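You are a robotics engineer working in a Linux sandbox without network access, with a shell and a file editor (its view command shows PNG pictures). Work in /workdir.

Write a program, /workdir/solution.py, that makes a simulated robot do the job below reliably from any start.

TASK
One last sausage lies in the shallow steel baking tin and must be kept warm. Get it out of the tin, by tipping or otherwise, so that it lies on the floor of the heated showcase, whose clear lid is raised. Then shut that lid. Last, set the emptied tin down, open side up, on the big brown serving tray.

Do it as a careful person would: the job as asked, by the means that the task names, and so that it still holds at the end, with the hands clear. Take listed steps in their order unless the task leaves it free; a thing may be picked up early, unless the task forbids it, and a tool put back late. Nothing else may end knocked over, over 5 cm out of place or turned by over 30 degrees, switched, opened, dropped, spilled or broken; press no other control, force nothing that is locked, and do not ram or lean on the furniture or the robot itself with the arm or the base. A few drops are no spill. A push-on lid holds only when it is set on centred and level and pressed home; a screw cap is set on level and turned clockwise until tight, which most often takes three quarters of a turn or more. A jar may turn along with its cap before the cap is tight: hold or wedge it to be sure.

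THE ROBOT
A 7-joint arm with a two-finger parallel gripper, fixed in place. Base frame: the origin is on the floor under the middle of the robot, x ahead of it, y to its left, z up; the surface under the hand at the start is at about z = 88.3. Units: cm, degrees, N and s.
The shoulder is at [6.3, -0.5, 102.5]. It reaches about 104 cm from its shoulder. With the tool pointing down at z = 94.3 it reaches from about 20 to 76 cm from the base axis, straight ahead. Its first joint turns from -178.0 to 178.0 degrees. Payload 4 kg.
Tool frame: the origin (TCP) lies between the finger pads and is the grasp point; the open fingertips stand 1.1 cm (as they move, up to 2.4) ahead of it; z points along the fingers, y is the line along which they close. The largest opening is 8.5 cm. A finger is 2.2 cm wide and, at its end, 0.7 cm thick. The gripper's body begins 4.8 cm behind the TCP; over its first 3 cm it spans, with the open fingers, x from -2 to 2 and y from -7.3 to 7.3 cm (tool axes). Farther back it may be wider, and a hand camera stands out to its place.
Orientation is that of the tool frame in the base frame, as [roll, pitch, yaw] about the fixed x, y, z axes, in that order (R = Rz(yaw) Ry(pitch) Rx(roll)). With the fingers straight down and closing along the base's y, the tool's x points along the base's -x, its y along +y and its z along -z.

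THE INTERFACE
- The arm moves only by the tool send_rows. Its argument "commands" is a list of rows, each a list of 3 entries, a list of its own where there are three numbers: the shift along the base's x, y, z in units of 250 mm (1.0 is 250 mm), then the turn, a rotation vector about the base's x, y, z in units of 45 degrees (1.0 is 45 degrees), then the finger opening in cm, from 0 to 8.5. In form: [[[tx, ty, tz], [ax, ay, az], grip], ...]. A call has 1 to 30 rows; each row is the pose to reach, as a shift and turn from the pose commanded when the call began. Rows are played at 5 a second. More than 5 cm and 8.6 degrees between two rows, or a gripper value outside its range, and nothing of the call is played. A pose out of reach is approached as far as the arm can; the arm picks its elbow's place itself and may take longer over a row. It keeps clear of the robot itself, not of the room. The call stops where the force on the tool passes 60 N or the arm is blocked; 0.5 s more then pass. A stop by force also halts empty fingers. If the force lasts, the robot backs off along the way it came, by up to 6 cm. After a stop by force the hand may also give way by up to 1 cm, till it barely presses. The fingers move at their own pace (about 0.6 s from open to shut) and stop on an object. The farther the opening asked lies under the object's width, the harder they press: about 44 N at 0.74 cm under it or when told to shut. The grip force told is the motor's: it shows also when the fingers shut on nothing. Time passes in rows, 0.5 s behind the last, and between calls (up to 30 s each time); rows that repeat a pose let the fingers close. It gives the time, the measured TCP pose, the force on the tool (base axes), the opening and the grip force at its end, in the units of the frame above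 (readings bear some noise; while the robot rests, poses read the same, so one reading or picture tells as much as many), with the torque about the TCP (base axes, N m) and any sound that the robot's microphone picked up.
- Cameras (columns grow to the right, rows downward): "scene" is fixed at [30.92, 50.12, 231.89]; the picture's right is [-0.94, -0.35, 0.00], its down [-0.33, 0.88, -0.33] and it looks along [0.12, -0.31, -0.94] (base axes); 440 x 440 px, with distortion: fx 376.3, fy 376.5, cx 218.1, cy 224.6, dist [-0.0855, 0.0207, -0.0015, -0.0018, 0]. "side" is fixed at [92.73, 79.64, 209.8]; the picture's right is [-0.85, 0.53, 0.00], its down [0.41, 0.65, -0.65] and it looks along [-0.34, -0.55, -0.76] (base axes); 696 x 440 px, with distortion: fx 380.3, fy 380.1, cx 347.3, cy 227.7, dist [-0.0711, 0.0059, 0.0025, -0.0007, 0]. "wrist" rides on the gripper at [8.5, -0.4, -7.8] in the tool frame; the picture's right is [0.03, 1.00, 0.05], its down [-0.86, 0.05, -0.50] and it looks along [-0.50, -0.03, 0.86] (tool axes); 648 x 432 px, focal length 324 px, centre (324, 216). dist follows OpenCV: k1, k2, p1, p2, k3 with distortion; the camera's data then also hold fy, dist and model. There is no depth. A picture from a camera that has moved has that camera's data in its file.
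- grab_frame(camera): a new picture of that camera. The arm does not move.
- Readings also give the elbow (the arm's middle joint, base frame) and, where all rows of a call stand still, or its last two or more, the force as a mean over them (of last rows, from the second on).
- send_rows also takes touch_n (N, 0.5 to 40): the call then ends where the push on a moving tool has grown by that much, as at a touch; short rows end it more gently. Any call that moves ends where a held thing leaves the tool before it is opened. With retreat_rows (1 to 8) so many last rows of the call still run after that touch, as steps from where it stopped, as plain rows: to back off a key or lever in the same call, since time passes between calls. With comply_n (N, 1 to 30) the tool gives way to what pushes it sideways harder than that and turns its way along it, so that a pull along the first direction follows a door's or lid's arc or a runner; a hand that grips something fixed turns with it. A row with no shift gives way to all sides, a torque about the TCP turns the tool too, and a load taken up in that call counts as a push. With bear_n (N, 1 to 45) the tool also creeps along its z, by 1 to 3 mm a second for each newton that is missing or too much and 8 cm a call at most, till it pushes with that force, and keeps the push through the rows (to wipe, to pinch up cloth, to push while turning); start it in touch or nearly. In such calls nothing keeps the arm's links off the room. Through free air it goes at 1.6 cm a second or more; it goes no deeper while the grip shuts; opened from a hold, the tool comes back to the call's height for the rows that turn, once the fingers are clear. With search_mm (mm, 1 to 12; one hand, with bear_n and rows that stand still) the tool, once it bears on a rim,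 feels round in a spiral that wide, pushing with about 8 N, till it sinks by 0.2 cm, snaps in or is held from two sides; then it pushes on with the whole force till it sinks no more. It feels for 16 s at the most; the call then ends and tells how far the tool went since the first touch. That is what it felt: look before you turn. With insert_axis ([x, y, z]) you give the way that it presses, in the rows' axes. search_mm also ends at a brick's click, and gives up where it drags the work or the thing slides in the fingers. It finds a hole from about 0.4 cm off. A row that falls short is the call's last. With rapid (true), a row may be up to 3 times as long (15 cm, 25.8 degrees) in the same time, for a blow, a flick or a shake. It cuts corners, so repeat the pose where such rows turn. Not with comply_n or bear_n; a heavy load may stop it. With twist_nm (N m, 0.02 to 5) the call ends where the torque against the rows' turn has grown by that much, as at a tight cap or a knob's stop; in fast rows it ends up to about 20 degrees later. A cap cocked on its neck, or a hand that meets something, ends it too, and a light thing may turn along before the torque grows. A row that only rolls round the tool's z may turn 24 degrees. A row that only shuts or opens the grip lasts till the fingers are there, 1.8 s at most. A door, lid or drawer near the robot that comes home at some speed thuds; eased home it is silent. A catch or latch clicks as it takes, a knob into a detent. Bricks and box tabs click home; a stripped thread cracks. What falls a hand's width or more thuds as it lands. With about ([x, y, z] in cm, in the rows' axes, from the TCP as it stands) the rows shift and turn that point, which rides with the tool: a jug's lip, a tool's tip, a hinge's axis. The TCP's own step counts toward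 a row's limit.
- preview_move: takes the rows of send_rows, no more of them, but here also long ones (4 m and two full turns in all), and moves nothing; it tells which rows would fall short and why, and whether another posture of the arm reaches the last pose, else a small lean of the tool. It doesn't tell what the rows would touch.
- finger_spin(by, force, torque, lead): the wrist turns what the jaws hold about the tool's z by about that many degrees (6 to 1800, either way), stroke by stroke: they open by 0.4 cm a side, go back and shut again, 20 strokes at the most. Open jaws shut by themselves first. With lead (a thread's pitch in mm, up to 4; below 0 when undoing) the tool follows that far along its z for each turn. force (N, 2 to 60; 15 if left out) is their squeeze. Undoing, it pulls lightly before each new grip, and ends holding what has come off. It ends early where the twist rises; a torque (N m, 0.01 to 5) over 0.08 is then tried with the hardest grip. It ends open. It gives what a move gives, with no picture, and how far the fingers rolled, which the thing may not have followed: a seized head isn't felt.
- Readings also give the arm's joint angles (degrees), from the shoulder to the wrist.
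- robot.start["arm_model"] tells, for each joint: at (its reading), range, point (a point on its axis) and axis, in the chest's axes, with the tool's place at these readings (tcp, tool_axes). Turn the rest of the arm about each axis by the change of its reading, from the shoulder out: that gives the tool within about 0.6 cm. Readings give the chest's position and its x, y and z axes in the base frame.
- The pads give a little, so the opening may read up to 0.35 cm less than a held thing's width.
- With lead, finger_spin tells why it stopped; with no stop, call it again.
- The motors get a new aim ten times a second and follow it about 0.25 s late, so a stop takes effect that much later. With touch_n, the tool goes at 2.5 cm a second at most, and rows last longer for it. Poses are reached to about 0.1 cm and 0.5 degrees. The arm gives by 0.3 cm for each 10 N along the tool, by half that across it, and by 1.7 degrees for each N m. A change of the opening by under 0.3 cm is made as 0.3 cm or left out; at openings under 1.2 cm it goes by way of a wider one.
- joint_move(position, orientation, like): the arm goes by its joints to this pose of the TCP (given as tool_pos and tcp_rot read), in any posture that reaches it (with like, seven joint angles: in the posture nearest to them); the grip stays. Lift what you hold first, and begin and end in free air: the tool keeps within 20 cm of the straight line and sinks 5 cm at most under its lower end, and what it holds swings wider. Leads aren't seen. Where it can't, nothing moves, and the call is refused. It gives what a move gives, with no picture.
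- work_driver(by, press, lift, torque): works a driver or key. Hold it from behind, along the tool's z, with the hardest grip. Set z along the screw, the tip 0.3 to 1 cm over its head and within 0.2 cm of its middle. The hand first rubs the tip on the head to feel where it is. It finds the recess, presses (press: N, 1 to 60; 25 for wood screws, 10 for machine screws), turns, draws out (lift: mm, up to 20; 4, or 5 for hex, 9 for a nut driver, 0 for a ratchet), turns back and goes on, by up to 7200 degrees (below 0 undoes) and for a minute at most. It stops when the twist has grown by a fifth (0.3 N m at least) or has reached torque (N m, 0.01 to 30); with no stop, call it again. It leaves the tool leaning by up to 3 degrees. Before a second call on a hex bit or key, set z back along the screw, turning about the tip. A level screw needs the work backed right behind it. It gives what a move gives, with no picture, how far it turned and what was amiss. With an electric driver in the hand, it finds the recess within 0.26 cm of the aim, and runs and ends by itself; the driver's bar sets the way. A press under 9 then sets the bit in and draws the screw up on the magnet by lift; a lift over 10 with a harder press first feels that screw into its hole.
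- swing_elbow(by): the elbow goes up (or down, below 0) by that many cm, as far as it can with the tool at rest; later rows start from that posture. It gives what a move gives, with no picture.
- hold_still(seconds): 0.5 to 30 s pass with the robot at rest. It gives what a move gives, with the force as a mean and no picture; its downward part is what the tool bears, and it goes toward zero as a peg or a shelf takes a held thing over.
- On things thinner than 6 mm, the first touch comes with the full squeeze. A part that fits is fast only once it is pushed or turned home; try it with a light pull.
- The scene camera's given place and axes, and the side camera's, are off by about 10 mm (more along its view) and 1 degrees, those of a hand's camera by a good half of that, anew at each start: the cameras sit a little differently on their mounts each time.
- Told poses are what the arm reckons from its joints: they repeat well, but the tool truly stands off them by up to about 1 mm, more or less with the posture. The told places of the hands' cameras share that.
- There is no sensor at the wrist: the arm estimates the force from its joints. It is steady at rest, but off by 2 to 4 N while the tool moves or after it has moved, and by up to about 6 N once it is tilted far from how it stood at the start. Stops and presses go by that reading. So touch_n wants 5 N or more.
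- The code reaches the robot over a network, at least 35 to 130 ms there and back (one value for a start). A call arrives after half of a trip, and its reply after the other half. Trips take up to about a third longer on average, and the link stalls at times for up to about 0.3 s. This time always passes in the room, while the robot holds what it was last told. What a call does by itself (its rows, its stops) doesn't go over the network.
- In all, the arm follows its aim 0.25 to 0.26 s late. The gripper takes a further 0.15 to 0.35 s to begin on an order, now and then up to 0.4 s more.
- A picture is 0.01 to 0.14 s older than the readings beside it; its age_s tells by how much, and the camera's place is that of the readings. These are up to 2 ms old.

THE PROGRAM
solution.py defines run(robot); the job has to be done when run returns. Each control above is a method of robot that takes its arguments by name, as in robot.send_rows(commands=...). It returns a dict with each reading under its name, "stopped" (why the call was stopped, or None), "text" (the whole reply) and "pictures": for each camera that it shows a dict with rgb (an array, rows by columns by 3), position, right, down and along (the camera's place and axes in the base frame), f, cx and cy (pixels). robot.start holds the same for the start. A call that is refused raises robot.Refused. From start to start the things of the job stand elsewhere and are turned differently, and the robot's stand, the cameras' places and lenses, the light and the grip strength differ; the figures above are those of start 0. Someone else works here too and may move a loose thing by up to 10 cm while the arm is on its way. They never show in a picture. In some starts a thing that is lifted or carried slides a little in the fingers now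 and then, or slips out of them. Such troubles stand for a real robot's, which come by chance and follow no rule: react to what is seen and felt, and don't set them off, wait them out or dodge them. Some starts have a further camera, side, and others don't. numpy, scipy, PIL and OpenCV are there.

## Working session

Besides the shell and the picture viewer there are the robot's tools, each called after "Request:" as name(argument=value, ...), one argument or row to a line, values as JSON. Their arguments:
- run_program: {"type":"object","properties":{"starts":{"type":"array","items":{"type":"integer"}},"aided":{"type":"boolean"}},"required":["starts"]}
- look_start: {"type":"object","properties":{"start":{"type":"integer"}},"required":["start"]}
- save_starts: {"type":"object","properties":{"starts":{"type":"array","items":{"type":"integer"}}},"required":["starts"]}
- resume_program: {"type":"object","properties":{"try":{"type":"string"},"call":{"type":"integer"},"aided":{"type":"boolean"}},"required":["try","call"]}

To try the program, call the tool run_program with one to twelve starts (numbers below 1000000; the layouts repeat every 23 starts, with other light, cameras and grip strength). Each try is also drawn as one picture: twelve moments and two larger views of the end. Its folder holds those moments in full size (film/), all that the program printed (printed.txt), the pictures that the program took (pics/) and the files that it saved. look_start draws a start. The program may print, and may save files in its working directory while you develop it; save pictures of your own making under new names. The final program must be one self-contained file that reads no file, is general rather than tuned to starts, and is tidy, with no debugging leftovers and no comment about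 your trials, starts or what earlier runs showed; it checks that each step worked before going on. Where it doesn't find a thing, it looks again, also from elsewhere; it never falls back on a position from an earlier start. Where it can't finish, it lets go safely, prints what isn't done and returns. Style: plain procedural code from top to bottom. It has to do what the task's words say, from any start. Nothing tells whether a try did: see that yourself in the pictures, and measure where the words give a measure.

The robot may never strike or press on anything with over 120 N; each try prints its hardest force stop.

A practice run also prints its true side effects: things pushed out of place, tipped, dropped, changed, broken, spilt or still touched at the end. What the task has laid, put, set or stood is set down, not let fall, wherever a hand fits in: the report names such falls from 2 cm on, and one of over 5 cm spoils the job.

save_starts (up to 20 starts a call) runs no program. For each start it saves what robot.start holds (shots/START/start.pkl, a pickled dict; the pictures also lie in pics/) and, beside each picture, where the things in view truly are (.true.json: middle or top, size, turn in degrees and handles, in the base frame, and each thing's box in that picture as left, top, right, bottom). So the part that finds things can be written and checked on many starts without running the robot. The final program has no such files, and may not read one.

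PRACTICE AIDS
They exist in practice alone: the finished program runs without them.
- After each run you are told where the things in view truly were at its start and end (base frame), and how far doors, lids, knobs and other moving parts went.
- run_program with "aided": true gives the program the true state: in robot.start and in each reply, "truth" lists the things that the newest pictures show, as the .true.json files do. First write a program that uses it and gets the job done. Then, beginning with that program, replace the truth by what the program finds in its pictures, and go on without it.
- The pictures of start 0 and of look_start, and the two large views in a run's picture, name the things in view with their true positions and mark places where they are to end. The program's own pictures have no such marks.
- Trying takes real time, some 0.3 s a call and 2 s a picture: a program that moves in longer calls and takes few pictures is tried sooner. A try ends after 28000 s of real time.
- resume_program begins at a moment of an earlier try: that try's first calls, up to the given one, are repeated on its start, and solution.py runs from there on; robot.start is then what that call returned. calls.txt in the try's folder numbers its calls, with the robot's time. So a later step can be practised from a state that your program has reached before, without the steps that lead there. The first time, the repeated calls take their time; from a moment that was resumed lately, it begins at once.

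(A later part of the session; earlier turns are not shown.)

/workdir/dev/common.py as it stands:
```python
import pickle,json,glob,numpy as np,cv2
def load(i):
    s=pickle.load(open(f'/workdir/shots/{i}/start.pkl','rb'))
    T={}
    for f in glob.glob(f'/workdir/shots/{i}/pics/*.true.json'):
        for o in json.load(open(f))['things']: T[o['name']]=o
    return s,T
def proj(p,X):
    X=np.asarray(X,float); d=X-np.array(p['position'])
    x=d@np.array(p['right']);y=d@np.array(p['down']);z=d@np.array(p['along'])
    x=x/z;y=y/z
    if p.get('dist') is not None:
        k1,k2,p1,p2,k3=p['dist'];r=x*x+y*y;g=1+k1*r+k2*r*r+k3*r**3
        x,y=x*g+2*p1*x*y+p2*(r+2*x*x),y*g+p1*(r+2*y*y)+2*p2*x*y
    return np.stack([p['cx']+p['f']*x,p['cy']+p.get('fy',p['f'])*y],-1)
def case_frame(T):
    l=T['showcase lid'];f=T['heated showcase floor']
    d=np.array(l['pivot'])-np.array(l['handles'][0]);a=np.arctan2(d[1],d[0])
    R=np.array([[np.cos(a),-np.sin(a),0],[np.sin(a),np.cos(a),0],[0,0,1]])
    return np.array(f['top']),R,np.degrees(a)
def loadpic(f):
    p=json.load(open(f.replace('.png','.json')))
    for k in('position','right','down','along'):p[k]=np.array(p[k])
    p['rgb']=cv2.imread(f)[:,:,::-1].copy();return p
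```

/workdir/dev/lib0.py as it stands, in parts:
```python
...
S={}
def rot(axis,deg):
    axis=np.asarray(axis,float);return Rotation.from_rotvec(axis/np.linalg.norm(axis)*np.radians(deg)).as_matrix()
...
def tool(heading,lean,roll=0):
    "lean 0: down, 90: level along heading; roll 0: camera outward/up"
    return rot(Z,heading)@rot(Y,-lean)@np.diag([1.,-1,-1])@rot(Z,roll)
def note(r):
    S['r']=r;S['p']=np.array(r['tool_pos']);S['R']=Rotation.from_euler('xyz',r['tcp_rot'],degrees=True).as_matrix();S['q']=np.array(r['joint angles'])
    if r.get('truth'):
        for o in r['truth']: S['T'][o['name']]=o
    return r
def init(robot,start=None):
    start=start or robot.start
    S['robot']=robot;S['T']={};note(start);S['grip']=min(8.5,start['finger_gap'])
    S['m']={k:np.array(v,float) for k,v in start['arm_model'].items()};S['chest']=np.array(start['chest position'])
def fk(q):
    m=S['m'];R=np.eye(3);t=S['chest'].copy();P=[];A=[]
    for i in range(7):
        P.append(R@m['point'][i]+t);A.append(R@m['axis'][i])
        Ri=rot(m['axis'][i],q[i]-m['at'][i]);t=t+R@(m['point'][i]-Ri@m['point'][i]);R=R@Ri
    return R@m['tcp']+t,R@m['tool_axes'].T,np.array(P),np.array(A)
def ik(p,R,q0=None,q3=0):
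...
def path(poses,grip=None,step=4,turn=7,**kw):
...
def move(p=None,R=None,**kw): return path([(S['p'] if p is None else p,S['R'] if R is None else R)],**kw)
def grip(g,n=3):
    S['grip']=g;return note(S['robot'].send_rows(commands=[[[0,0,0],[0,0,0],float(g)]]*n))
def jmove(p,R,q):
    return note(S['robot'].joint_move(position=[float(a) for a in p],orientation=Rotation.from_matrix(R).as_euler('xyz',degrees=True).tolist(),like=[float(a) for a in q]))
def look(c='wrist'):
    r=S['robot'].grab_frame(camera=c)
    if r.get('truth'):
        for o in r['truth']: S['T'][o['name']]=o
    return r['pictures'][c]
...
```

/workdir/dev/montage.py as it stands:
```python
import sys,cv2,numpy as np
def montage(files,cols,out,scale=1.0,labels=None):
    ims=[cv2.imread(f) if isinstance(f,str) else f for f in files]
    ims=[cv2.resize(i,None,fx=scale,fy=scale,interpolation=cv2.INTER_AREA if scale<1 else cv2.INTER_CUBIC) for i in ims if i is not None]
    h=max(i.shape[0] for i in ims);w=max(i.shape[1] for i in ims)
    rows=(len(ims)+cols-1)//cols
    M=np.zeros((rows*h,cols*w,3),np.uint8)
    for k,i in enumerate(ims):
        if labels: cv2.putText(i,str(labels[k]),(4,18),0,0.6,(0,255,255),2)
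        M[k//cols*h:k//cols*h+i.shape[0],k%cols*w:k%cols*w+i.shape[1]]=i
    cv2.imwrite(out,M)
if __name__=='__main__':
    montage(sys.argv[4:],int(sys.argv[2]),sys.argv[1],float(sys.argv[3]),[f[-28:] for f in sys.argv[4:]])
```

```bash
cd /workdir; cat runs/005_start0/printed.txt | sed "s/'centre': //; s/'foot_top_z': //; s/'//g" | cut -c1-150; python3 dev/montage.py dev/out/m1.png 3 0.7 $(ls runs/005_start0/pics/*.png | tail -5)
```

```text
== lean 0 side 0 {[37.2, 20.8, 89.1], yaw: -89.0, tilt: 1, [88.3, 90.0]}
touch [ 0.06 -0.04  0.03] {[37.2, 20.8, 89.1], yaw: -89.0, tilt: 1, [88.3, 90.0]}
shut t30.6 [29.63 20.61 91.3 ] [179.4  -0.1  91. ] F [-0.5, 0.0, 0.6] M [-0.04, -0.15, 0.11] gap 0.65 43.5 q [ 34.  12.  -8. 122.   3.  46.  47.]  
{[37.4, 20.8, 89.2], yaw: -89.0, tilt: 1, [88.3, 90.0]}
lift t33.0 [29.66 20.58 99.3 ] [-179.1    0.1   90.9] F [0.9, 0.4, -5.0] M [-0.14, 0.62, 0.15] gap 0.36 39.8 q [ 32.   5.  -9. 112.   0.  64.  50.]  
{[36.4, 20.8, 93.6], yaw: -89.0, tilt: 26, [89.3, 97.9]}
{[36.4, 20.8, 93.5], yaw: -89.0, tilt: 27, [89.2, 97.8]}
{[35.8, 20.8, 89.0], yaw: -91.0, tilt: 0, [88.3, 89.7]}
down [-0.01 -0.08  7.81] {[35.8, 20.8, 89.0], yaw: -91.0, tilt: 0, [88.3, 89.7]}
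{[35.8, 20.8, 89.0], yaw: -91.0, tilt: 0, [88.3, 89.7]}
== lean 20 side 0 {[35.8, 20.8, 89.0], yaw: -91.0, tilt: 0, [88.3, 89.7]}
touch [-0.02 -0.02  0.43] {[35.8, 20.8, 89.0], yaw: -91.0, tilt: 0, [88.3, 89.7]}
shut t48.6 [27.44 20.94 91.37] [159.9  -0.1  89. ] F [0.0, 0.5, -0.2] M [-0.18, 0.17, -0.1] gap 0.36 40.1 q [ 42.   6. -22. 134.  35.  37.  -3.]  
{[36.0, 20.8, 89.0], yaw: -91.0, tilt: 0, [88.3, 89.8]}
lift t50.8 [27.43 20.98 99.49] [160.5  -0.1  89. ] F [-0.7, 0.5, -4.1] M [-0.04, 0.3, 0.04] gap 0.51 42.0 q [ 39.  -4. -21. 124.  20.  52.  18.]  
{[34.5, 20.9, 92.9], yaw: -91.0, tilt: 32, [88.0, 97.9]}
{[34.6, 20.8, 92.9], yaw: -91.0, tilt: 32, [88.0, 97.9]}
{[34.7, 20.9, 92.9], yaw: -91.0, tilt: 31, [88.0, 97.7]}
down [-0.02 -0.11  0.84] {[36.1, 20.7, 89.0], yaw: -91.0, tilt: 0, [88.3, 89.7]}
{[36.1, 20.7, 89.0], yaw: -91.0, tilt: 0, [88.3, 89.7]}
== lean 40 side 0 {[36.1, 20.7, 89.0], yaw: -91.0, tilt: 0, [88.3, 89.7]}
touch [0.03 0.01 1.01] {[36.1, 20.7, 89.0], yaw: -91.0, tilt: 0, [88.3, 89.7]}
shut t69.4 [27.07 20.91 91.68] [139.8  -0.1  89.2] F [-0.1, 0.8, 2.2] M [-0.14, 0.2, -0.12] gap 0.0 35.1 q [ 59.  14. -32. 143.  68.  53. -58.]  
{[36.6, 20.7, 89.0], yaw: -89.0, tilt: 0, [88.3, 89.7]}
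lift t71.6 [27.11 20.79 99.61] [140.2   0.   88.8] F [0.0, 1.0, -1.4] M [-0.05, 0.09, -0.24] gap 0.0 35.1 q [ 53.  -2. -32. 134.  49.  56. -27.]  
{[36.6, 20.7, 89.0], yaw: -89.0, tilt: 0, [88.3, 89.7]}
{[36.6, 20.7, 89.0], yaw: -89.0, tilt: 0, [88.3, 89.7]}
{[36.6, 20.7, 89.0], yaw: -89.0, tilt: 0, [88.3, 89.7]}
down [ 0.04 -0.06  1.38] {[36.6, 20.7, 89.0], yaw: -89.0, tilt: 0, [88.3, 89.7]}
{[35.9, 20.7, 89.0], yaw: -89.0, tilt: 0, [88.3, 89.7]}
== lean 0 side 35 {[35.9, 20.7, 89.0], yaw: -89.0, tilt: 0, [88.3, 89.7]}
touch [0.07 0.   0.77] {[35.9, 20.7, 89.0], yaw: -89.0, tilt: 0, [88.3, 89.7]}
shut t92.0 [28.39 19.3  91.51] [179.4 -35.   91.8] F [-1.6, 0.4, 1.0] M [-0.13, -0.35, 0.16] gap 0.65 43.1 q [119. -34.  94. 142.   3.  22.  69.]  
{[36.2, 20.7, 89.0], yaw: -89.0, tilt: 0, [88.3, 89.7]}
lift t94.1 [28.4  19.23 99.49] [-178.7  -34.9   89.8] F [1.2, 0.5, -4.5] M [0.12, 0.5, 0.21] gap 0.4 39.9 q [102. -30.  72. 132.  -3.  41.  64.]  
{[35.0, 20.8, 93.4], yaw: -88.0, tilt: 28, [88.9, 97.9]}
{[35.0, 20.9, 93.4], yaw: -88.0, tilt: 27, [88.9, 97.9]}
{[35.1, 20.8, 93.5], yaw: -87.0, tilt: 27, [89.0, 97.9]}
down [-0.    0.03  1.23] {[36.2, 20.5, 89.1], yaw: -91.0, tilt: 0, [88.3, 89.8]}
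{[36.3, 20.5, 89.0], yaw: -90.0, tilt: 0, [88.3, 89.7]}
== lean 25 side 25 {[36.3, 20.5, 89.0], yaw: -90.0, tilt: 0, [88.3, 89.7]}
touch [0.23 0.02 5.44] {[36.3, 20.5, 89.0], yaw: -90.0, tilt: 0, [88.3, 89.7]}
shut t113.5 [28.14 19.52 95.95] [158.1 -24.9  99.7] F [-1.3, 1.0, -0.1] M [-0.12, 0.04, -0.25] gap 0.0 35.4 q [-27. -16. -37. 145. -59.  38. 129.]  
{[36.3, 20.5, 89.0], yaw: -90.0, tilt: 0, [88.3, 89.7]}
lift t115.7 [ 28.09  19.48 103.99] [152.8 -22.6 101.4] F [-0.1, 0.5, -1.4] M [0.06, 0.0, -0.19] gap 0.0 35.4 q [-20. -29. -25. 135. -46.  53. 113.]  
{[36.3, 20.5, 89.0], yaw: -90.0, tilt: 0, [88.3, 89.7]}
{[36.3, 20.5, 89.0], yaw: -90.0, tilt: 0, [88.3, 89.7]}
{[36.3, 20.5, 89.0], yaw: -90.0, tilt: 0, [88.3, 89.7]}
down [0.17 0.05 7.34] {[36.3, 20.5, 89.0], yaw: -90.0, tilt: 0, [88.3, 89.7]}
{[36.3, 20.5, 89.0], yaw: -90.0, tilt: 0, [88.3, 89.7]}
```

```bash
cd /workdir/dev; head -10 ../runs/005_start0/calls.txt | tr '\n' ';'; pip list 2>/dev/null | tr -s ' ' | tr '\n' ';'; python3 - <<'E'
import pickle
m=pickle.load(open('/workdir/shots/0/start.pkl','rb'))['arm_model']
s=open('lib0.py').read()
s=s.replace("S={}\n","S={}\nARM0=%r\n"%m).replace("start['arm_model'].items()","start.get('arm_model',ARM0).items()")
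open('lib0.py','w').write(s)
E
cat > e4.py <<'E'
def tin():
    t=S['T']['baking tray'];return '%s yaw %s tilt %s z %s'%tuple(t[k] for k in('centre','yaw','tilt','foot_top_z'))+' | p %s gap %.2f %.0fN F %s'%(S['p'],S['r']['finger_gap'],S['r']['grasp_force'],S['r']['wrist_force'])
def run(robot):
    init(robot);look('scene');print('arm_model' in robot.start)
    T=S['T']
    for lean,side in [(20,0),(10,0),(30,0)]:
        t=T['baking tray'];c=np.array(t['centre']);b=t['yaw']+90;B=rot(Z,b)
        R=B@rot(Y,-lean)@rot(X,side)@tool(0,0,-90)
        tip=c+B@[-t['size'][1]/2+0.7,0,-0.4]
        p=tip-2.3*R[:,2]
        path([(p+[0,0,6],R),(p+[0,0,1.0],R)],grip=2.2);print('== lean',lean,'side',side,tin())
        grip(1.25,1)
        move(p-[0,0,1],R,touch_n=6,step=0.2);print('touch',tin())
        grip(0,3);print('shut',tin());p=S['p']
        move(S['p']+[0,0,3],R,step=1);print('lift',tin())
        move(S['p']+[0,0,7],R,step=2);print('lift',tin())
        path([(S['p']+[0,-6,0],R),(S['p'],R)],step=3);print('shake',tin())
        move(p+[0,0,0.2],R,step=1.5);print('down',tin())
        grip(1.5,1);move(S['p']-3*R[:,2],R)
E
cat lib0.py e4.py > ../solution.py
```

```text
1 1.0 s send_rows;2 10.3 s joint_move;3 13.0 s send_rows;4 14.6 s send_rows;5 18.2 s send_rows;6 20.1 s send_rows;7 21.4 s send_rows;8 24.8 s send_rows;9 25.5 s send_rows;10 27.8 s send_rows;
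```

Request:
resume_program(
  try="005_start0",
  call=8,
  aided=true,
)

```text
start 0: the program ran to its end; ended at 71 s after 31 calls; force stops 0; side effects: none; picture: runs/006_start0/film.png
truly, at the start (base frame, cm): sausage middle [37.2, 20.6, 89.9], turned -89.0 degrees; heated showcase floor top [74.9, -14.5, 97.0], turned -89.0 degrees; showcase lid middle [69.5, -14.6, 142.6], turned to 51.6 degrees (shut 0.0, open 72.0); baking tray middle [37.2, 20.8, 89.1], turned -89.0 degrees; serving tray middle [69.7, 52.1, 89.5], turned 178.0 degrees
truly, at the end (base frame, cm): sausage middle [37.3, -14.4, 89.5], turned -89.0 degrees; heated showcase floor top [74.9, -14.5, 97.0], turned -89.0 degrees; showcase lid middle [69.5, -14.6, 142.6], turned to 51.6 degrees (shut 0.0, open 72.0); baking tray middle [38.9, 16.3, 89.1], turned -88.0 degrees; serving tray middle [69.7, 52.1, 89.5], turned 178.0 degrees; cereal bowl middle [34.9, 54.0, 91.1], turned -131.0 degrees
truly, parts that move: showcase lid turns from 0 (shut) to 72 (open) degrees: 51.6 at the start, 51.6 to 51.6 on the way, 51.6 at the end; showcase heat dial turns from 0 (shut) to 180 (open) degrees: 0 at the start, 0 to 0 on the way, 0 at the end
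True
== lean 20 side 0 [37.2, 20.8, 89.1] yaw -89.0 tilt 1 z [88.3, 90.0] | p [28.99 20.61 91.9 ] gap 2.20 0N F [0.0, 1.2, 0.7]
touch [37.4, 20.8, 89.1] yaw -89.0 tilt 1 z [88.3, 90.0] | p [28.98 20.61 90.96] gap 1.20 0N F [-0.3, 1.5, 0.6]
shut [37.4, 20.8, 89.1] yaw -89.0 tilt 1 z [88.3, 90.0] | p [28.98 20.63 90.99] gap 0.36 40N F [-0.6, 1.6, -0.2]
lift [37.3, 20.8, 91.4] yaw -89.0 tilt 5 z [90.0, 92.8] | p [28.97 20.59 93.96] gap 0.36 40N F [-0.3, 0.1, -5.4]
lift [37.2, 20.8, 98.5] yaw -89.0 tilt 4 z [97.1, 99.8] | p [ 28.92  20.6  100.96] gap 0.36 40N F [0.5, 1.1, -4.1]
shake [38.1, 16.2, 89.1] yaw -88.0 tilt 1 z [88.3, 90.0] | p [ 28.97  19.81 100.96] gap 0.00 34N F [-0.1, 1.4, -0.8]
down [38.2, 16.3, 89.1] yaw -88.0 tilt 1 z [88.3, 90.0] | p [29.04 20.74 91.91] gap 0.00 34N F [1.1, -3.1, 19.0]
== lean 10 side 0 [38.2, 16.3, 89.1] yaw -88.0 tilt 1 z [88.3, 90.0] | p [30.46 16.   91.92] gap 2.20 0N F [1.7, -1.3, -0.1]
touch [38.3, 16.3, 89.1] yaw -88.0 tilt 1 z [88.3, 90.0] | p [30.42 16.04 90.93] gap 1.27 0N F [0.1, -0.5, 0.9]
shut [38.5, 16.3, 89.2] yaw -88.0 tilt 1 z [88.3, 90.0] | p [30.43 16.04 91.03] gap 0.55 43N F [-1.2, 1.3, 1.4]
lift [38.2, 16.3, 90.6] yaw -88.0 tilt 10 z [88.4, 92.8] | p [30.35 16.02 93.99] gap 0.36 40N F [-1.1, -1.1, -1.2]
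lift [38.1, 16.4, 97.0] yaw -88.0 tilt 14 z [94.2, 99.9] | p [ 30.39  16.03 100.95] gap 0.36 40N F [-1.1, -0.7, -3.2]
shake [38.2, 16.3, 97.1] yaw -88.0 tilt 14 z [94.4, 99.8] | p [ 30.4   16.05 100.91] gap 0.36 40N F [-1.0, 0.0, -3.5]
down [38.5, 16.3, 89.3] yaw -88.0 tilt 1 z [88.5, 90.1] | p [30.46 16.05 91.43] gap 0.51 42N F [0.1, 1.2, 1.4]
== lean 30 side 0 [38.6, 16.3, 89.1] yaw -88.0 tilt 1 z [88.3, 90.0] | p [30.08 15.98 91.6 ] gap 2.20 0N F [-0.4, 0.4, 2.1]
touch [38.7, 16.3, 89.1] yaw -88.0 tilt 1 z [88.3, 90.0] | p [29.84 15.81 90.97] gap 1.27 0N F [-3.6, -2.2, 9.1]
shut [38.7, 16.3, 89.5] yaw -88.0 tilt 3 z [88.3, 90.7] | p [29.92 15.92 90.9 ] gap 0.40 40N F [-1.6, -2.1, 3.9]
lift [38.6, 16.2, 92.7] yaw -88.0 tilt 5 z [91.2, 94.1] | p [29.88 15.78 93.92] gap 0.40 40N F [-0.8, 0.3, -3.8]
lift [38.6, 16.3, 99.7] yaw -88.0 tilt 5 z [98.1, 101.2] | p [ 29.86  15.8  100.9 ] gap 0.40 40N F [-0.2, 0.0, -3.8]
shake [38.6, 16.3, 99.7] yaw -88.0 tilt 5 z [98.0, 101.3] | p [ 29.91  15.85 100.9 ] gap 0.40 40N F [-0.7, -0.2, -3.6]
down [38.9, 16.3, 89.1] yaw -88.0 tilt 1 z [88.3, 90.0] | p [29.97 15.95 91.15] gap 0.40 40N F [-0.3, 0.3, -1.8]
```

```bash
cd /workdir/dev; cat > vis0.py <<'E'
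import numpy as np, cv2
from scipy.spatial.transform import Rotation
from scipy.optimize import least_squares
from scipy.ndimage import map_coordinates
from common import proj as project
np.set_printoptions(precision=2,suppress=True,linewidth=200)
def unit(v): return v/np.maximum(np.linalg.norm(v,axis=-1,keepdims=True),1e-9)
def turn(v): return Rotation.from_rotvec(v,degrees=True).as_matrix()
def edge(corners,sign=0,radius=0.,spacing=2.):
    c=np.array(corners,float);rows=[]
    for a,b in zip(c,c[1:]):
        n=max(1,round(np.linalg.norm(b-a)/spacing))
        for k in range(n): rows.append([*(a+(b-a)*(k+.5)/n),*unit(b-a),radius,sign])
    return np.array(rows)
def tube(c,radius,sign=0,spacing=2.): return np.vstack([edge(c,sign,radius,spacing),edge(c[::-1],sign,radius,spacing)])
def placed(m,p,R): return np.hstack([m[:,:3]@R.T+p,m[:,3:6]@R.T,m[:,6:]])
def corrected(pic,e):
    A=np.array([pic['right'],pic['down'],pic['along']]).T;B=A@turn(e[3:])
    return dict(pic,position=pic['position']+A@e[:3],right=B[:,0],down=B[:,1],along=B[:,2])
def outline(pic,m):
    uv=project(pic,m[:,:3]);t=unit(project(pic,m[:,:3]+.1*m[:,3:6])-uv);n=np.stack([t[:,1],-t[:,0]],-1)  # left of travel
    d=(m[:,:3]-pic['position'])@pic['along']
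    uv=uv+n*(m[:,6]*pic['f']/d)[:,None];h,w=pic['rgb'].shape[:2]
    return uv,n,(d>3)&(uv[:,0]>2)&(uv[:,1]>2)&(uv[:,0]<w-3)&(uv[:,1]<h-3)
def snap(pic,m,w):
    g=cv2.GaussianBlur(pic['rgb'].astype(np.float32).mean(2),(0,0),0.8)
    uv,n,ok=outline(pic,m);s=np.arange(-w-1,w+1.01,.25)
    q=uv[:,None]+n[:,None]*s[None,:,None];v=map_coordinates(g,[q[...,1],q[...,0]],order=1,mode='nearest')
    d=(v[:,8:]-v[:,:-8])/2;s=s[4:-4];d=np.where(m[:,7:8]==0,abs(d),d*m[:,7:8])
    k=d.argmax(1);ok&=(d.max(1)>2)&(k>0)&(k<len(s)-1)
    return uv+n*s[k][:,None],n,ok
def refine(scene,x,sig,ws=(12,6,3,3)):
    x0=np.array(x,float);x=x0.copy()
    for w in ws:
        F=[snap(p,m,w) for p,m in scene(x)]
        def res(x):
            r=np.concatenate([((outline(p,m)[0]-f)*n).sum(1)[ok] for (p,m),(f,n,ok) in zip(scene(x),F)])
            c=w/4;return np.r_[np.sign(r)*np.sqrt(np.log1p((r/c)**2)),(x-x0)/sig]
        x=least_squares(res,x,max_nfev=15).x
    return x
def draw(pic,m,sc=1):
    im=cv2.resize(pic['rgb'][:,:,::-1].copy(),None,fx=sc,fy=sc,interpolation=cv2.INTER_CUBIC);uv,n,ok=outline(pic,m)
    for u in uv[ok]: cv2.circle(im,tuple((((u+.5)*sc-.5)*16).round().astype(int)),16,(0,255,0),-1,cv2.LINE_AA,4)
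    return im
E
cat > f1.py <<'E'
from vis0 import *
from common import *
from montage import montage
s,T=load(0);o,C,a=case_frame(T)
fs=['003_start0/pics/%s_wrist.png'%n for n in['000','006','012','014','016','019']]+['004_start0/pics/%s_wrist.png'%n for n in ['028','052']]
pics=[loadpic('../runs/'+f) for f in fs]
def model(d):
    X,Yh,zb,zt,dy,dz,dw,dh,xb,by,b0,b1,br,wy=d
    return np.vstack([edge([(X,Yh,zb),(X,-Yh,zb),(X,-Yh,zt),(X,Yh,zt),(X,Yh,zb)],1,spacing=1.5),
      edge([(X-.1,dy+dw,dz-dh),(X-.1,dy+dw,dz+dh),(X-.1,dy-dw,dz+dh),(X-.1,dy-dw,dz-dh),(X-.1,dy+dw,dz-dh)],1,spacing=.7),
      tube([(-18,by,b0),(8,by,b1)],br,1),tube([(-18,-by,b0),(8,-by,b1)],br,1),
      edge([(xb,wy,30),(xb,wy,0),(xb,-wy,0),(xb,-wy,30)],1)])
d0=[-21,30,-7,0,-8,-3.5,3.3,1.4,20,29.4,13.5,33,.9,29]
sc=lambda x:[(corrected(p,x[:6]),placed(model(x[6:]),o,C)) for p in pics]
x=refine(sc,[0]*6+d0,np.array([.6]*6+[.05]*len(d0)),(14,8));print(x)
x=refine(sc,x,np.array([.6]*6+[1]*len(d0)),(8,6,3,3));print(x)
np.save('e0.npy',x[:6])
montage([draw(p,m) for p,m in sc(x)][2:],3,'out/m1.png',0.8)
E
python3 f1.py
```

```text
Traceback (most recent call last):
  File "/workdir/dev/f1.py", line 15, in <module>
    x=refine(sc,[0]*6+d0,np.array([.6]*6+[.05]*len(d0)),(14,8));print(x)
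  File "/workdir/dev/vis0.py", line 39, in refine
    x=least_squares(res,x,max_nfev=15).x
      ~~~~~~~~~~~~~^^^^^^^^^^^^^^^^^^^
  File "/workdir/dev/vis0.py", line 37, in res
    r=np.concatenate([((outline(p,m)[0]-f)*n).sum(1)[ok] for (p,m),(f,n,ok) in zip(scene(x),F)])
                        ~~~~~~~~~~~~~~~^~
ValueError: operands could not be broadcast together with shapes (241,2) (239,2) 
```

View /workdir/dev/out/m1.png

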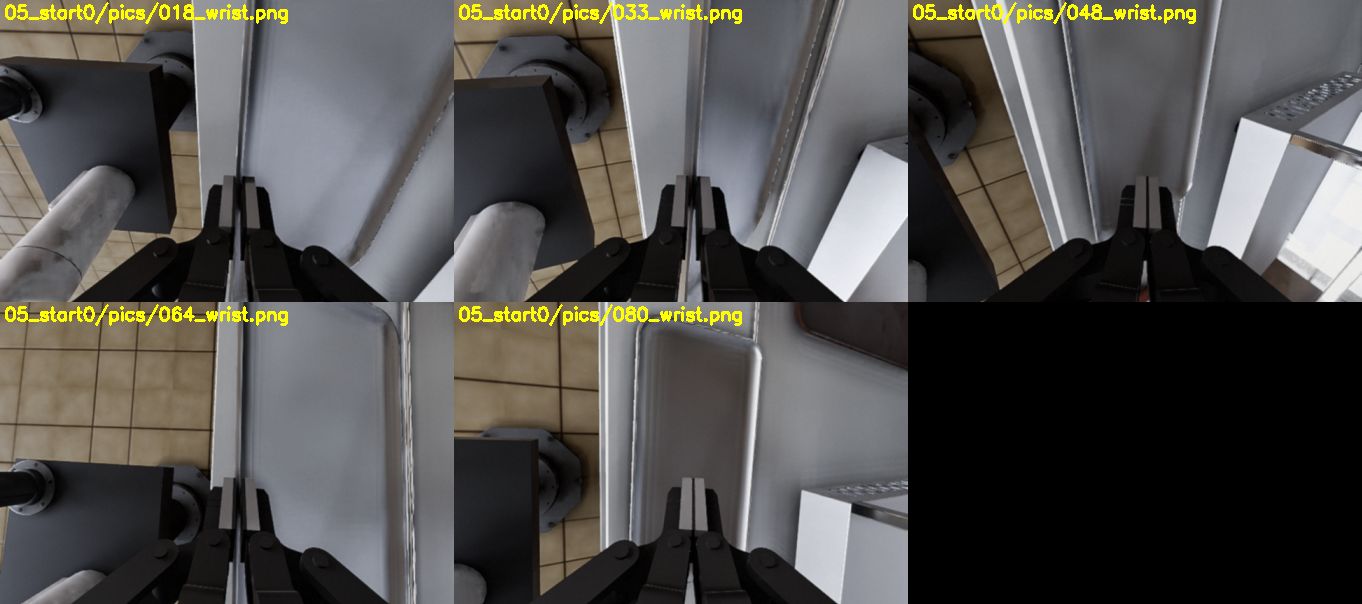

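```bash
cd /workdir/dev; sed -i 's|n=max(1,round(np.linalg.norm(b-a)/spacing))|n=max(1,round(np.linalg.norm(b-a)/spacing)) if spacing>0 else -spacing|' vis0.py
sed -i 's/spacing=1.5/spacing=-20/; s/spacing=.7/spacing=-5/; s/br,1)/br,1,-14)/g; s/(xb,-wy,30)\],1)/(xb,-wy,30)],1,0,-14)/' f1.py; python3 f1.py
```

```text
[  0.76  -0.36   1.25  -1.15  -0.13   0.4  -21.06  30.11  -6.99  -0.01  -8.01  -3.5    3.33   1.36  20.03  29.53  13.56  33.01   0.88  29.01]
[ -0.2   -0.04   0.53  -0.52   0.41   0.31 -20.87  30.93  -7.18  -0.02  -8.    -3.65   3.4    1.34  23.75  30.94  13.3   31.8    0.78  30.85]
```

View /workdir/dev/out/m1.png

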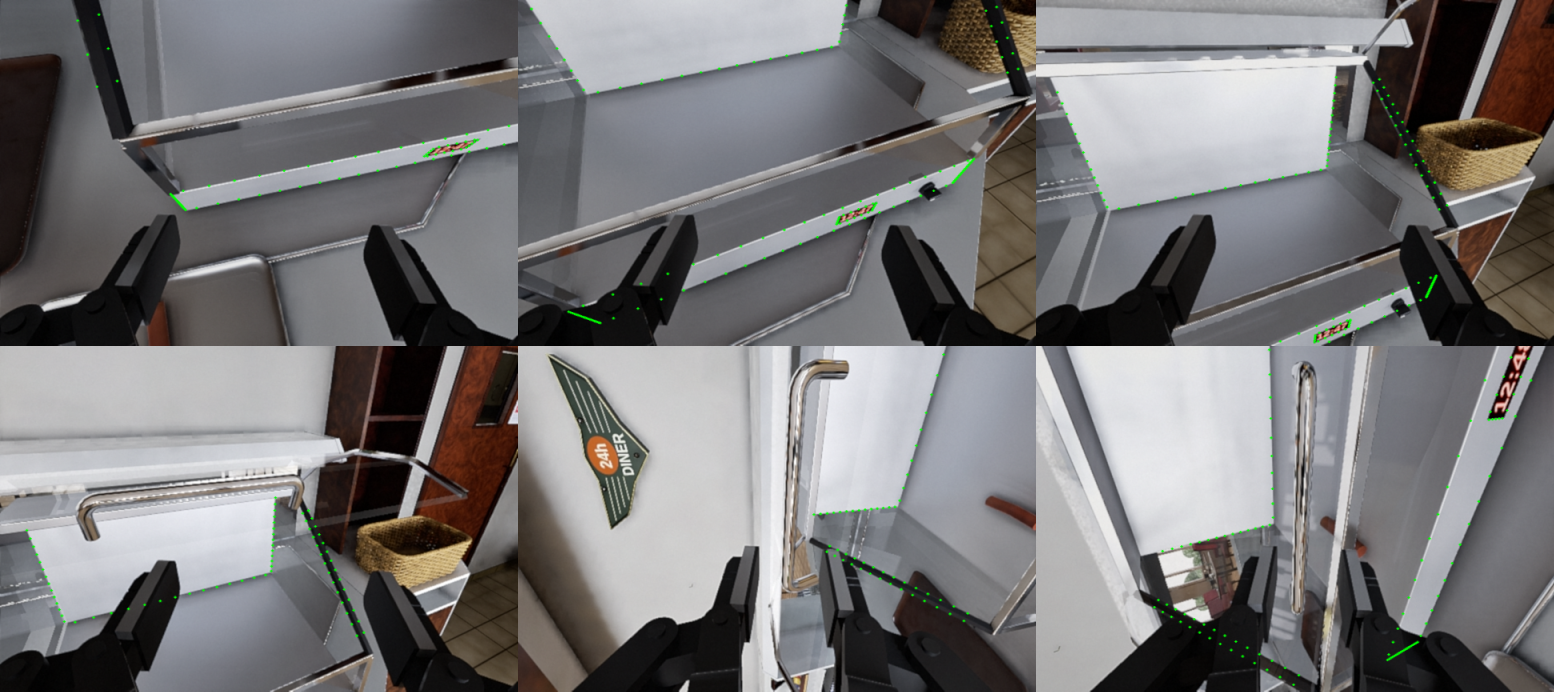

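```bash
cd /workdir/dev; sed -i 's/^d0=.*/d0=[-21,31,-7,0,-8,-3.5,3.4,1.35,24,30.5,13.3,33,.8,31]/; s/\[0\]\*6+d0/[-.2,0,.5,-.5,.4,.3]+d0/; s/(14,8))/(6,4))/' f1.py; python3 f1.py
cat >> vis0.py <<'E'
def edge_maps(pic,reach):
    "24 maps: 16 signed directions, 8 unsigned"
    cache=pic.setdefault('maps',{})
    if reach not in cache:
        g=cv2.GaussianBlur(np.log(pic['rgb'].astype(np.float32).mean(2)+25),(0,0),1.0)
        gx,gy=cv2.Sobel(g,-1,1,0)/8,cv2.Sobel(g,-1,0,1)/8
        M=[]
        for k in range(16):
            c,s=np.cos(k*np.pi/8),np.sin(k*np.pi/8)
            e=np.maximum(0,gx*c+gy*s-1.5*abs(gy*c-gx*s)).astype(np.float32)**2
            M.append(e/(e+0.025**2))
        M+=[np.maximum(M[k],M[k+8]) for k in range(8)]
        disc=cv2.getStructuringElement(cv2.MORPH_ELLIPSE,(2*reach+1,)*2)
        M=[cv2.GaussianBlur(cv2.dilate(m,disc),(0,0),0.5*reach+.3) for m in M]
        cache[reach]=np.array([m-0.7*cv2.blur(m,(8*reach+21,)*2) for m in M],np.float16)
    return cache[reach]
def scores(model,pics,poses,tol):
    out=np.zeros(len(poses))
    for i in range(0,len(poses),1000):
        x=poses[i:i+1000];R=Rotation.from_euler('xyz',x[:,3:6],degrees=True).as_matrix().transpose(0,2,1)
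        P=model[:,:3]@R*x[:,6,None,None]+x[:,None,:3];Tn=model[:,3:6]@R
        m=np.concatenate([P,Tn,np.broadcast_to(model[:,6:],(len(x),len(model),2))],-1).reshape(-1,8)
        for pic in pics:
            reach=int(min(14,0.6*tol*pic['f']/np.linalg.norm(poses[:,:3].mean(0)-pic['position'])))
            uv,n,ok=outline(pic,m);k=np.round(np.arctan2(n[:,1],n[:,0])*8/np.pi).astype(int)
            k=np.where(m[:,7]==0,16+k%8,k%16);u=np.where(ok[:,None],uv,0).round().astype(int)
            out[i:i+1000]+=(edge_maps(pic,reach)[k,u[:,1],u[:,0]]*ok).reshape(len(x),-1).mean(1,dtype=float)
    return out/len(pics)
rng=np.random.default_rng(0)
def search(model,pics,centre,span,allowed=None,N=20000):
    centre,span=np.array(centre,float),np.array(span,float)
    size=np.sqrt((model[:,:3]**2).sum(1).mean());step=np.array([1,1,1,57/size,57/size,57/size,1/size])
    tol=0.5
    while np.prod(np.maximum(1,2*span/(step*tol)))>N: tol*=1.2
    X=centre+span*rng.uniform(-1,1,(int(min(N,200+4*np.prod(np.maximum(1,2*span/(step*tol))))),7));keep=200
    while True:
        if allowed: X=X[allowed(X)]
        s=scores(model,pics,X,tol);o=np.argsort(-s);X=X[o]
        if tol<0.2: return X[0],s[o[0]]
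        first=np.unique(np.round(X/(step*tol*1.5)),axis=0,return_index=True)[1];X=X[np.sort(first)][:keep]
        X=np.vstack([X,np.repeat(X,15,0)+step*tol*0.45*rng.normal(size=(15*len(X),7))]);X=np.clip(X,centre-span,centre+span)
        tol*=0.7;keep=max(20,int(keep*.6))
CASE=np.vstack([edge([(-21,31,-7),(-21,-31,-7),(-21,-31,0),(-21,31,0),(-21,31,-7)],1,spacing=3),
  edge([(-21.1,-4.6,-4.85),(-21.1,-4.6,-2.15),(-21.1,-11.4,-2.15),(-21.1,-11.4,-4.85),(-21.1,-4.6,-4.85)],1,spacing=1.4),
  tube([(-18,30.6,13.3),(8,30.6,33)],.8,1,2.5),tube([(-18,-30.6,13.3),(8,-30.6,33)],.8,1,2.5),
  edge([(24,31,30),(24,31,0),(24,-31,0),(24,-31,30)],1,spacing=4),
  edge([(25,31,-7),(-21,31,-7)],0,spacing=4),edge([(25,31,0),(-21,31,0)],0,spacing=4),edge([(-20.5,31,12),(-20.5,-31,12)],0,spacing=4),
  edge([(11,31,36),(25,31,36),(25,-31,36),(11,-31,36),(11,31,36)],0,spacing=5)])
E
cat > t1.py <<'E'
from vis0 import *
from common import *
import time,sys
def facing(X):
    a=np.radians(X[:,5]);ahead=(X[:,0]-6)*np.cos(a)+X[:,1]*np.sin(a);r=np.hypot(X[:,0]-6,X[:,1])
    return (ahead>50)&(r<100)
out=[]
for i in range(int(sys.argv[1]),int(sys.argv[2])):
    s,T=load(i);o,C,a=case_frame(T);l='%d'%i
    for c in('scene','side'):
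        if c not in s['pictures']:continue
        t=time.time();x,sc=search(CASE,[s['pictures'][c]],[50,0,97,0,0,0,1],[55,100,1,0,0,75,0],facing,150000)
        l+=' | %s %.1f %.1f s%.2f %.0fs'%(c,np.linalg.norm(x[:2]-o[:2]),x[5]-a,sc,time.time()-t)
    print(l,flush=True)
E
export OMP_NUM_THREADS=1; python3 t1.py 0 16 > out/a.txt & python3 t1.py 16 32 > out/b.txt; wait; cat out/a.txt out/b.txt
```

```text
[ -0.17  -0.01   0.52  -0.5    0.37   0.33 -20.93  30.91  -7.05   0.04  -7.97  -3.55   3.39   1.34  23.94  30.56  13.37  32.93   0.8   30.97]
[ -0.22  -0.04   0.53  -0.52   0.42   0.31 -20.87  30.93  -7.18  -0.02  -8.    -3.65   3.4    1.34  23.76  30.95  13.3   31.78   0.79  30.85]
0 | scene 2.8 -1.0 s0.45 2s | side 0.4 0.3 s0.38 2s
1 | scene 2.0 -1.1 s0.53 2s | side 1.0 0.2 s0.60 2s
2 | scene 2.8 0.1 s0.55 2s | side 1.5 -1.8 s0.37 3s
3 | scene 1.8 0.6 s0.39 2s | side 1.5 0.1 s0.59 3s
4 | scene 3.8 -1.3 s0.44 2s | side 1.3 -0.2 s0.48 3s
5 | scene 2.2 0.2 s0.60 2s | side 0.9 -0.6 s0.52 2s
6 | scene 1.3 0.9 s0.54 2s | side 1.6 1.1 s0.34 3s
7 | scene 1.7 0.1 s0.36 2s | side 1.5 -0.3 s0.45 2s
8 | scene 0.6 -0.8 s0.31 2s | side 0.7 0.4 s0.38 3s
9 | scene 1.0 0.7 s0.50 2s | side 0.6 -0.2 s0.48 3s
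10 | scene 2.5 0.8 s0.36 2s | side 0.5 -0.1 s0.48 2s
11 | scene 2.8 0.8 s0.39 2s | side 2.6 -0.3 s0.55 2s
12 | scene 1.1 -0.8 s0.35 2s | side 2.1 0.5 s0.52 3s
13 | scene 3.5 -0.8 s0.50 2s | side 0.5 -0.5 s0.54 2s
14 | scene 2.6 0.7 s0.48 2s | side 0.6 -0.0 s0.43 2s
15 | scene 3.8 0.8 s0.52 2s | side 1.2 0.4 s0.46 3s
16 | scene 2.2 0.1 s0.51 2s | side 1.9 0.8 s0.62 3s
17 | scene 3.0 1.2 s0.47 2s | side 0.7 0.0 s0.52 2s
18 | scene 3.2 0.5 s0.55 2s | side 0.5 0.3 s0.56 2s
19 | scene 0.3 0.6 s0.31 2s | side 1.5 -0.0 s0.57 2s
20 | scene 0.9 -0.3 s0.64 2s | side 2.3 0.7 s0.53 2s
21 | scene 0.6 -0.0 s0.47 2s | side 0.1 0.1 s0.56 2s
22 | scene 3.0 -0.5 s0.48 2s | side 2.0 -0.6 s0.43 3s
23 | scene 3.0 -0.3 s0.43 2s | side 2.1 -0.3 s0.62 2s
24 | scene 4.8 -0.7 s0.61 2s | side 1.0 0.4 s0.42 2s
25 | scene 1.6 0.2 s0.41 2s | side 1.3 0.2 s0.60 2s
26 | scene 2.8 0.8 s0.53 2s | side 1.3 0.8 s0.35 2s
27 | scene 0.8 -0.4 s0.55 2s | side 2.9 0.5 s0.28 2s
28 | scene 2.0 -1.9 s0.37 2s | side 1.3 0.2 s0.59 3s
29 | scene 1.7 -0.9 s0.51 2s | side 2.4 0.1 s0.52 2s
30 | scene 2.9 -0.2 s0.27 2s | side 1.1 0.0 s0.46 2s
31 | scene 3.1 0.2 s0.44 2s | side 1.0 -0.3 s0.48 3s
```

```bash
cd /workdir/dev; cat >> vis0.py <<'E'
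def rounded(a,b,r,z):
    t=np.radians([0,30,60,90]);pts=[]
    for k,(sx,sy) in enumerate([(1,1),(-1,1),(-1,-1),(1,-1)]):
        pts+=[(sx*(a-r)+r*np.cos(u+k*np.pi/2),sy*(b-r)+r*np.sin(u+k*np.pi/2),z) for u in t]
    return pts+pts[:1]
TRAY=edge(rounded(14.85,20.15,2.5,1.9)[::-1],1)
BOWL=edge([(6.6*np.cos(t),6.6*np.sin(t),5.5) for t in np.linspace(0,2*np.pi,33)],0)
E
cat > t2.py <<'E'
from vis0 import *
from common import *
import lib0,sys
for i in range(int(sys.argv[1]),int(sys.argv[2])):
    s,T=load(i);o,C,a=case_frame(T);l='%d'%i;t=T['serving tray']
    near=lambda X:(np.hypot(X[:,0]-6,X[:,1])<110)
    for c in('scene','side'):
        x,sc=search(TRAY,[s['pictures'][c]],[55,0,o[2]-8.5,0,0,0,1.03],[60,110,0,0,0,95,0.09],near,150000)
        l+=' | %.1f %.0f %.2f s%.2f'%(np.linalg.norm(x[:2]-t['centre'][:2]),(x[5]-t['yaw'])%180-90,x[6]*40.3/t['size'][0],sc)
        x,sc=search(BOWL,[s['pictures'][c]],[*(o+C@[-35,65,-8.6]),0,0,0,1],[25,25,0,0,0,0,0],near,150000)
        l+=' bowl %s %.2f'%(((x[:3]-o)@C)[:2].round(),sc)
    lib0.init(None,s);p=np.array([30,0,113.]);q0,_=lib0.ik(p,lib0.S['R'],s['joint angles'],s['joint angles'][2]);q1,_=lib0.ik(p,lib0.tool(0,0))
    F=[lib0.fk(q0+(q1-q0)*k) for k in np.linspace(0,1,11)]
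    l+=' dev %s wristx %.1f'%((F[5][0]-p).round(),max(f[2][5][0] for f in F))
    print(l,flush=True)
E
export OMP_NUM_THREADS=1; python3 t2.py 0 16 > out/a.txt & python3 t2.py 16 32 > out/b.txt; wait; cat out/a.txt out/b.txt
```

```text
0 | 2.6 -1 0.98 s0.72 bowl [-40.  67.] 0.66 | 0.5 -1 0.97 s0.57 bowl [-38.  69.] 0.61 dev [-0. -0.  0.] wristx 30.0
1 | 1.3 -0 0.98 s0.75 bowl [-40.  72.] 0.63 | 0.9 -0 1.00 s0.68 bowl [-41.  71.] 0.61 dev [ 0.  1. -6.] wristx 38.1
2 | 2.6 0 0.99 s0.72 bowl [-31.  63.] 0.56 | 89.0 -79 0.93 s0.45 bowl [-32.  60.] 0.58 dev [-0.  0.  0.] wristx 30.0
3 | 1.5 -0 1.01 s0.71 bowl [-35.  50.] 0.51 | 1.2 0 0.99 s0.67 bowl [-35.  49.] 0.63 dev [-0. -0.  0.] wristx 30.0
4 | 4.5 -0 1.02 s0.73 bowl [-41.  56.] 0.58 | 1.9 -1 0.97 s0.54 bowl [-59.  78.] 0.37 dev [-0. -0.  0.] wristx 30.0
5 | 2.3 -0 1.00 s0.61 bowl [-38.  61.] 0.28 | 0.7 0 1.01 s0.72 bowl [-37.  58.] 0.66 dev [-0.  0. -0.] wristx 30.0
6 | 75.0 9 0.97 s0.47 bowl [-42.  69.] 0.39 | 2.4 1 0.97 s0.66 bowl [-40.  69.] 0.67 dev [-2. -0.  2.] wristx 30.0
7 | 2.6 1 0.98 s0.70 bowl [-35.  64.] 0.65 | 1.6 -0 0.98 s0.64 bowl [-33.  64.] 0.64 dev [-0. -0.  0.] wristx 30.0
8 | 6.0 89 0.99 s0.49 bowl [-38.  70.] 0.60 | 0.4 0 1.00 s0.73 bowl [-39.  68.] 0.56 dev [-2. -0.  2.] wristx 30.0
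9 | 0.7 1 1.00 s0.74 bowl [-39.  78.] 0.57 | 84.7 64 0.99 s0.44 bowl [-25.  45.] 0.31 dev [-2. -0.  2.] wristx 30.0
10 | 61.4 -13 0.99 s0.50 bowl [-42.  61.] 0.48 | 0.8 0 0.99 s0.74 bowl [-43.  64.] 0.55 dev [-2. -0.  2.] wristx 30.0
11 | 4.5 1 0.99 s0.60 bowl [-35.  68.] 0.70 | 2.5 0 1.00 s0.70 bowl [-34.  70.] 0.74 dev [-2. -0.  2.] wristx 30.0
12 | 1.9 1 0.99 s0.60 bowl [-40.  55.] 0.54 | 3.7 2 0.91 s0.54 bowl [-44.  56.] 0.62 dev [0. 0. 0.] wristx 30.0
13 | 3.4 -1 1.00 s0.75 bowl [-36.  77.] 0.66 | 1.2 -1 1.02 s0.72 bowl [-32.  77.] 0.71 dev [-2. -0.  2.] wristx 30.0
14 | 1.6 0 0.99 s0.75 bowl [-38.  58.] 0.54 | 0.3 1 1.01 s0.69 bowl [-40.  93.] 0.43 dev [-0.  0.  0.] wristx 30.1
15 | 2.9 0 0.99 s0.72 bowl [-28.  61.] 0.67 | 0.8 -0 1.00 s0.51 bowl [-30.  61.] 0.40 dev [-2. -0.  2.] wristx 30.0
16 | 2.6 -0 0.98 s0.70 bowl [-33.  60.] 0.60 | 1.8 1 1.02 s0.66 bowl [-33.  64.] 0.63 dev [-0. -0. -0.] wristx 30.0
17 | 2.3 -1 0.96 s0.73 bowl [-39.  82.] 0.62 | 1.7 1 0.99 s0.73 bowl [-39.  82.] 0.64 dev [-0.  0. -0.] wristx 30.0
18 | 4.4 -0 0.98 s0.74 bowl [-37.  69.] 0.60 | 0.8 1 0.97 s0.75 bowl [-33.  70.] 0.60 dev [-2. -0.  2.] wristx 30.0
19 | 1.9 -1 1.04 s0.45 bowl [-37.  60.] 0.64 | 2.1 1 1.02 s0.70 bowl [-35.  59.] 0.67 dev [-0. -0. -0.] wristx 30.0
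20 | 0.8 -0 1.00 s0.72 bowl [-38.  68.] 0.57 | 2.2 -0 0.98 s0.74 bowl [-38.  70.] 0.62 dev [-2. -0.  2.] wristx 30.1
21 | 0.0 -1 0.97 s0.50 bowl [-36.  71.] 0.62 | 0.5 0 1.00 s0.74 bowl [-36.  70.] 0.64 dev [ 0. -0.  0.] wristx 30.0
22 | 2.9 1 1.00 s0.71 bowl [-36.  58.] 0.62 | 26.0 43 0.85 s0.43 bowl [-34.  64.] 0.67 dev [-2. -0.  2.] wristx 30.0
23 | 3.8 -1 0.99 s0.71 bowl [-40.  66.] 0.66 | 1.8 -0 0.96 s0.71 bowl [-40.  69.] 0.65 dev [-0. -0.  0.] wristx 30.0
24 | 3.7 -0 1.03 s0.68 bowl [-38.  70.] 0.68 | 0.8 0 0.97 s0.69 bowl [-42.  71.] 0.51 dev [ 0.  1. -6.] wristx 38.1
25 | 1.9 0 0.99 s0.51 bowl [-33.  61.] 0.68 | 1.2 -1 1.00 s0.57 bowl [-34.  63.] 0.55 dev [-0. -0.  0.] wristx 30.1
26 | 77.1 86 0.88 s0.47 bowl [-39.  48.] 0.43 | 1.2 -0 0.99 s0.66 bowl [-35.  49.] 0.60 dev [-0. -0.  0.] wristx 30.0
27 | 1.8 -1 0.98 s0.58 bowl [-38.  60.] 0.59 | 3.3 -1 0.98 s0.52 bowl [-41.  58.] 0.64 dev [-0. -0.  0.] wristx 30.0
28 | 1.7 -0 0.98 s0.73 bowl [-37.  61.] 0.55 | 2.9 3 1.01 s0.55 bowl [-57.  72.] 0.47 dev [ 0.  0. -0.] wristx 30.0
29 | 75.3 6 0.97 s0.46 bowl [-60.  70.] 0.38 | 2.4 1 0.96 s0.72 bowl [-39.  70.] 0.56 dev [-2. -0.  2.] wristx 30.0
30 | 3.7 -0 0.99 s0.43 bowl [-15.  61.] 0.33 | 1.0 0 0.99 s0.69 bowl [-32.  65.] 0.64 dev [-0. -0.  0.] wristx 30.0
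31 | 1.9 -0 1.00 s0.73 bowl [-39.  66.] 0.56 | 0.6 1 1.00 s0.43 bowl [-38.  67.] 0.66 dev [-2. -0.  2.] wristx 30.0
```

```bash
cd /workdir/dev; cat > e5.py <<'E'
def run(robot):
    init(robot);o,C,a=case_frame(S['T']);W=lambda *v:o+C@np.array(v,float)
    T=S['T'];D={}
    def shot(name):
        p=look();p['tool']=(S['p'],S['R'],S['r']['finger_gap']);D[name]=p;print(name,S['q'].round(),'%.0f'%S['r']['clock'],S['r']['stopped'] or '')
    move([28,0,113]);move([28,0,118])
    sg=np.sign(S['q'][6]);print(S['q'])
    path([(S['p'],tool(0,0,180+sg*k)) for k in(90,180)],turn=20);print(S['q'])
    note(robot.swing_elbow(by=30));print(S['q'],S['r']['clock'])
    jmove(S['p'],tool(0,0),[0,-12,0,100,0,90,0]);print(S['q'],S['r']['clock'])
    sh=np.array([6,0,0]);a0=np.degrees(np.arctan2(o[1],o[0]-6))
    at=lambda az,r,z:sh+rot(Z,az)@[r,0,o[2]+z]
    for k in(90,45,0):
        move(at(a0+k,25,30),tool(a0+k,55));shot('pano%d'%k)
    move(at(a0,27,22),tool(a0-10,45,-80));shot('cal0')
    path([(at(a0,27,22),tool(a0,45,0)),(at(a0,27,22),tool(a0-25,45,80))]);shot('cal1')
    move(at(a0,26,36),tool(a0,85,0));shot('cal2')
    move(W(-37,0,50),tool(a-10,90,0));shot('lid0')
    move(W(-37,0,54),tool(a,85,90),grip=3.2);shot('lid1')
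    now=T['showcase lid']['now']
    H=lambda t:W(11.2-39.3*np.cos(np.radians(t-29.5)),0,36.5+39.3*np.sin(np.radians(t-29.5)))
    R=tool(a,82,90);move(H(now)-8*R[:,2],R);shot('lid2')
    s=np.array(T['sausage']['centre']);az=np.degrees(np.arctan2(s[1],s[0]-6))
    path([(W(-37,0,54),tool(a,85,90)),(at(a0,25,30),tool(a0,55)),(s+[0,0,25],tool(az,20)),(s+[0,0,16],tool(a,15))],grip=8.5);shot('tin0')
    move(s+[0,0,7],tool(a,12),grip=6);shot('tin1')
    r=robot.preview_move(commands=[[[0,0,.2],[0,0,0],5],[[3,0,.2],[0,0,0],5]]);print(r)
    r=robot.preview_move(commands=[[[0,0,.2],[0,0,0],5]]);print({k:v for k,v in r.items() if k!='truth'})
    pickle.dump((D,T,robot.start['pictures']),open('data.pkl','wb'))
E
sed -i "s/;print(r)$/;print({k:v for k,v in r.items() if k!='truth'})/" e5.py
cat lib0.py e5.py > ../solution.py
```

```text
(no output)
```

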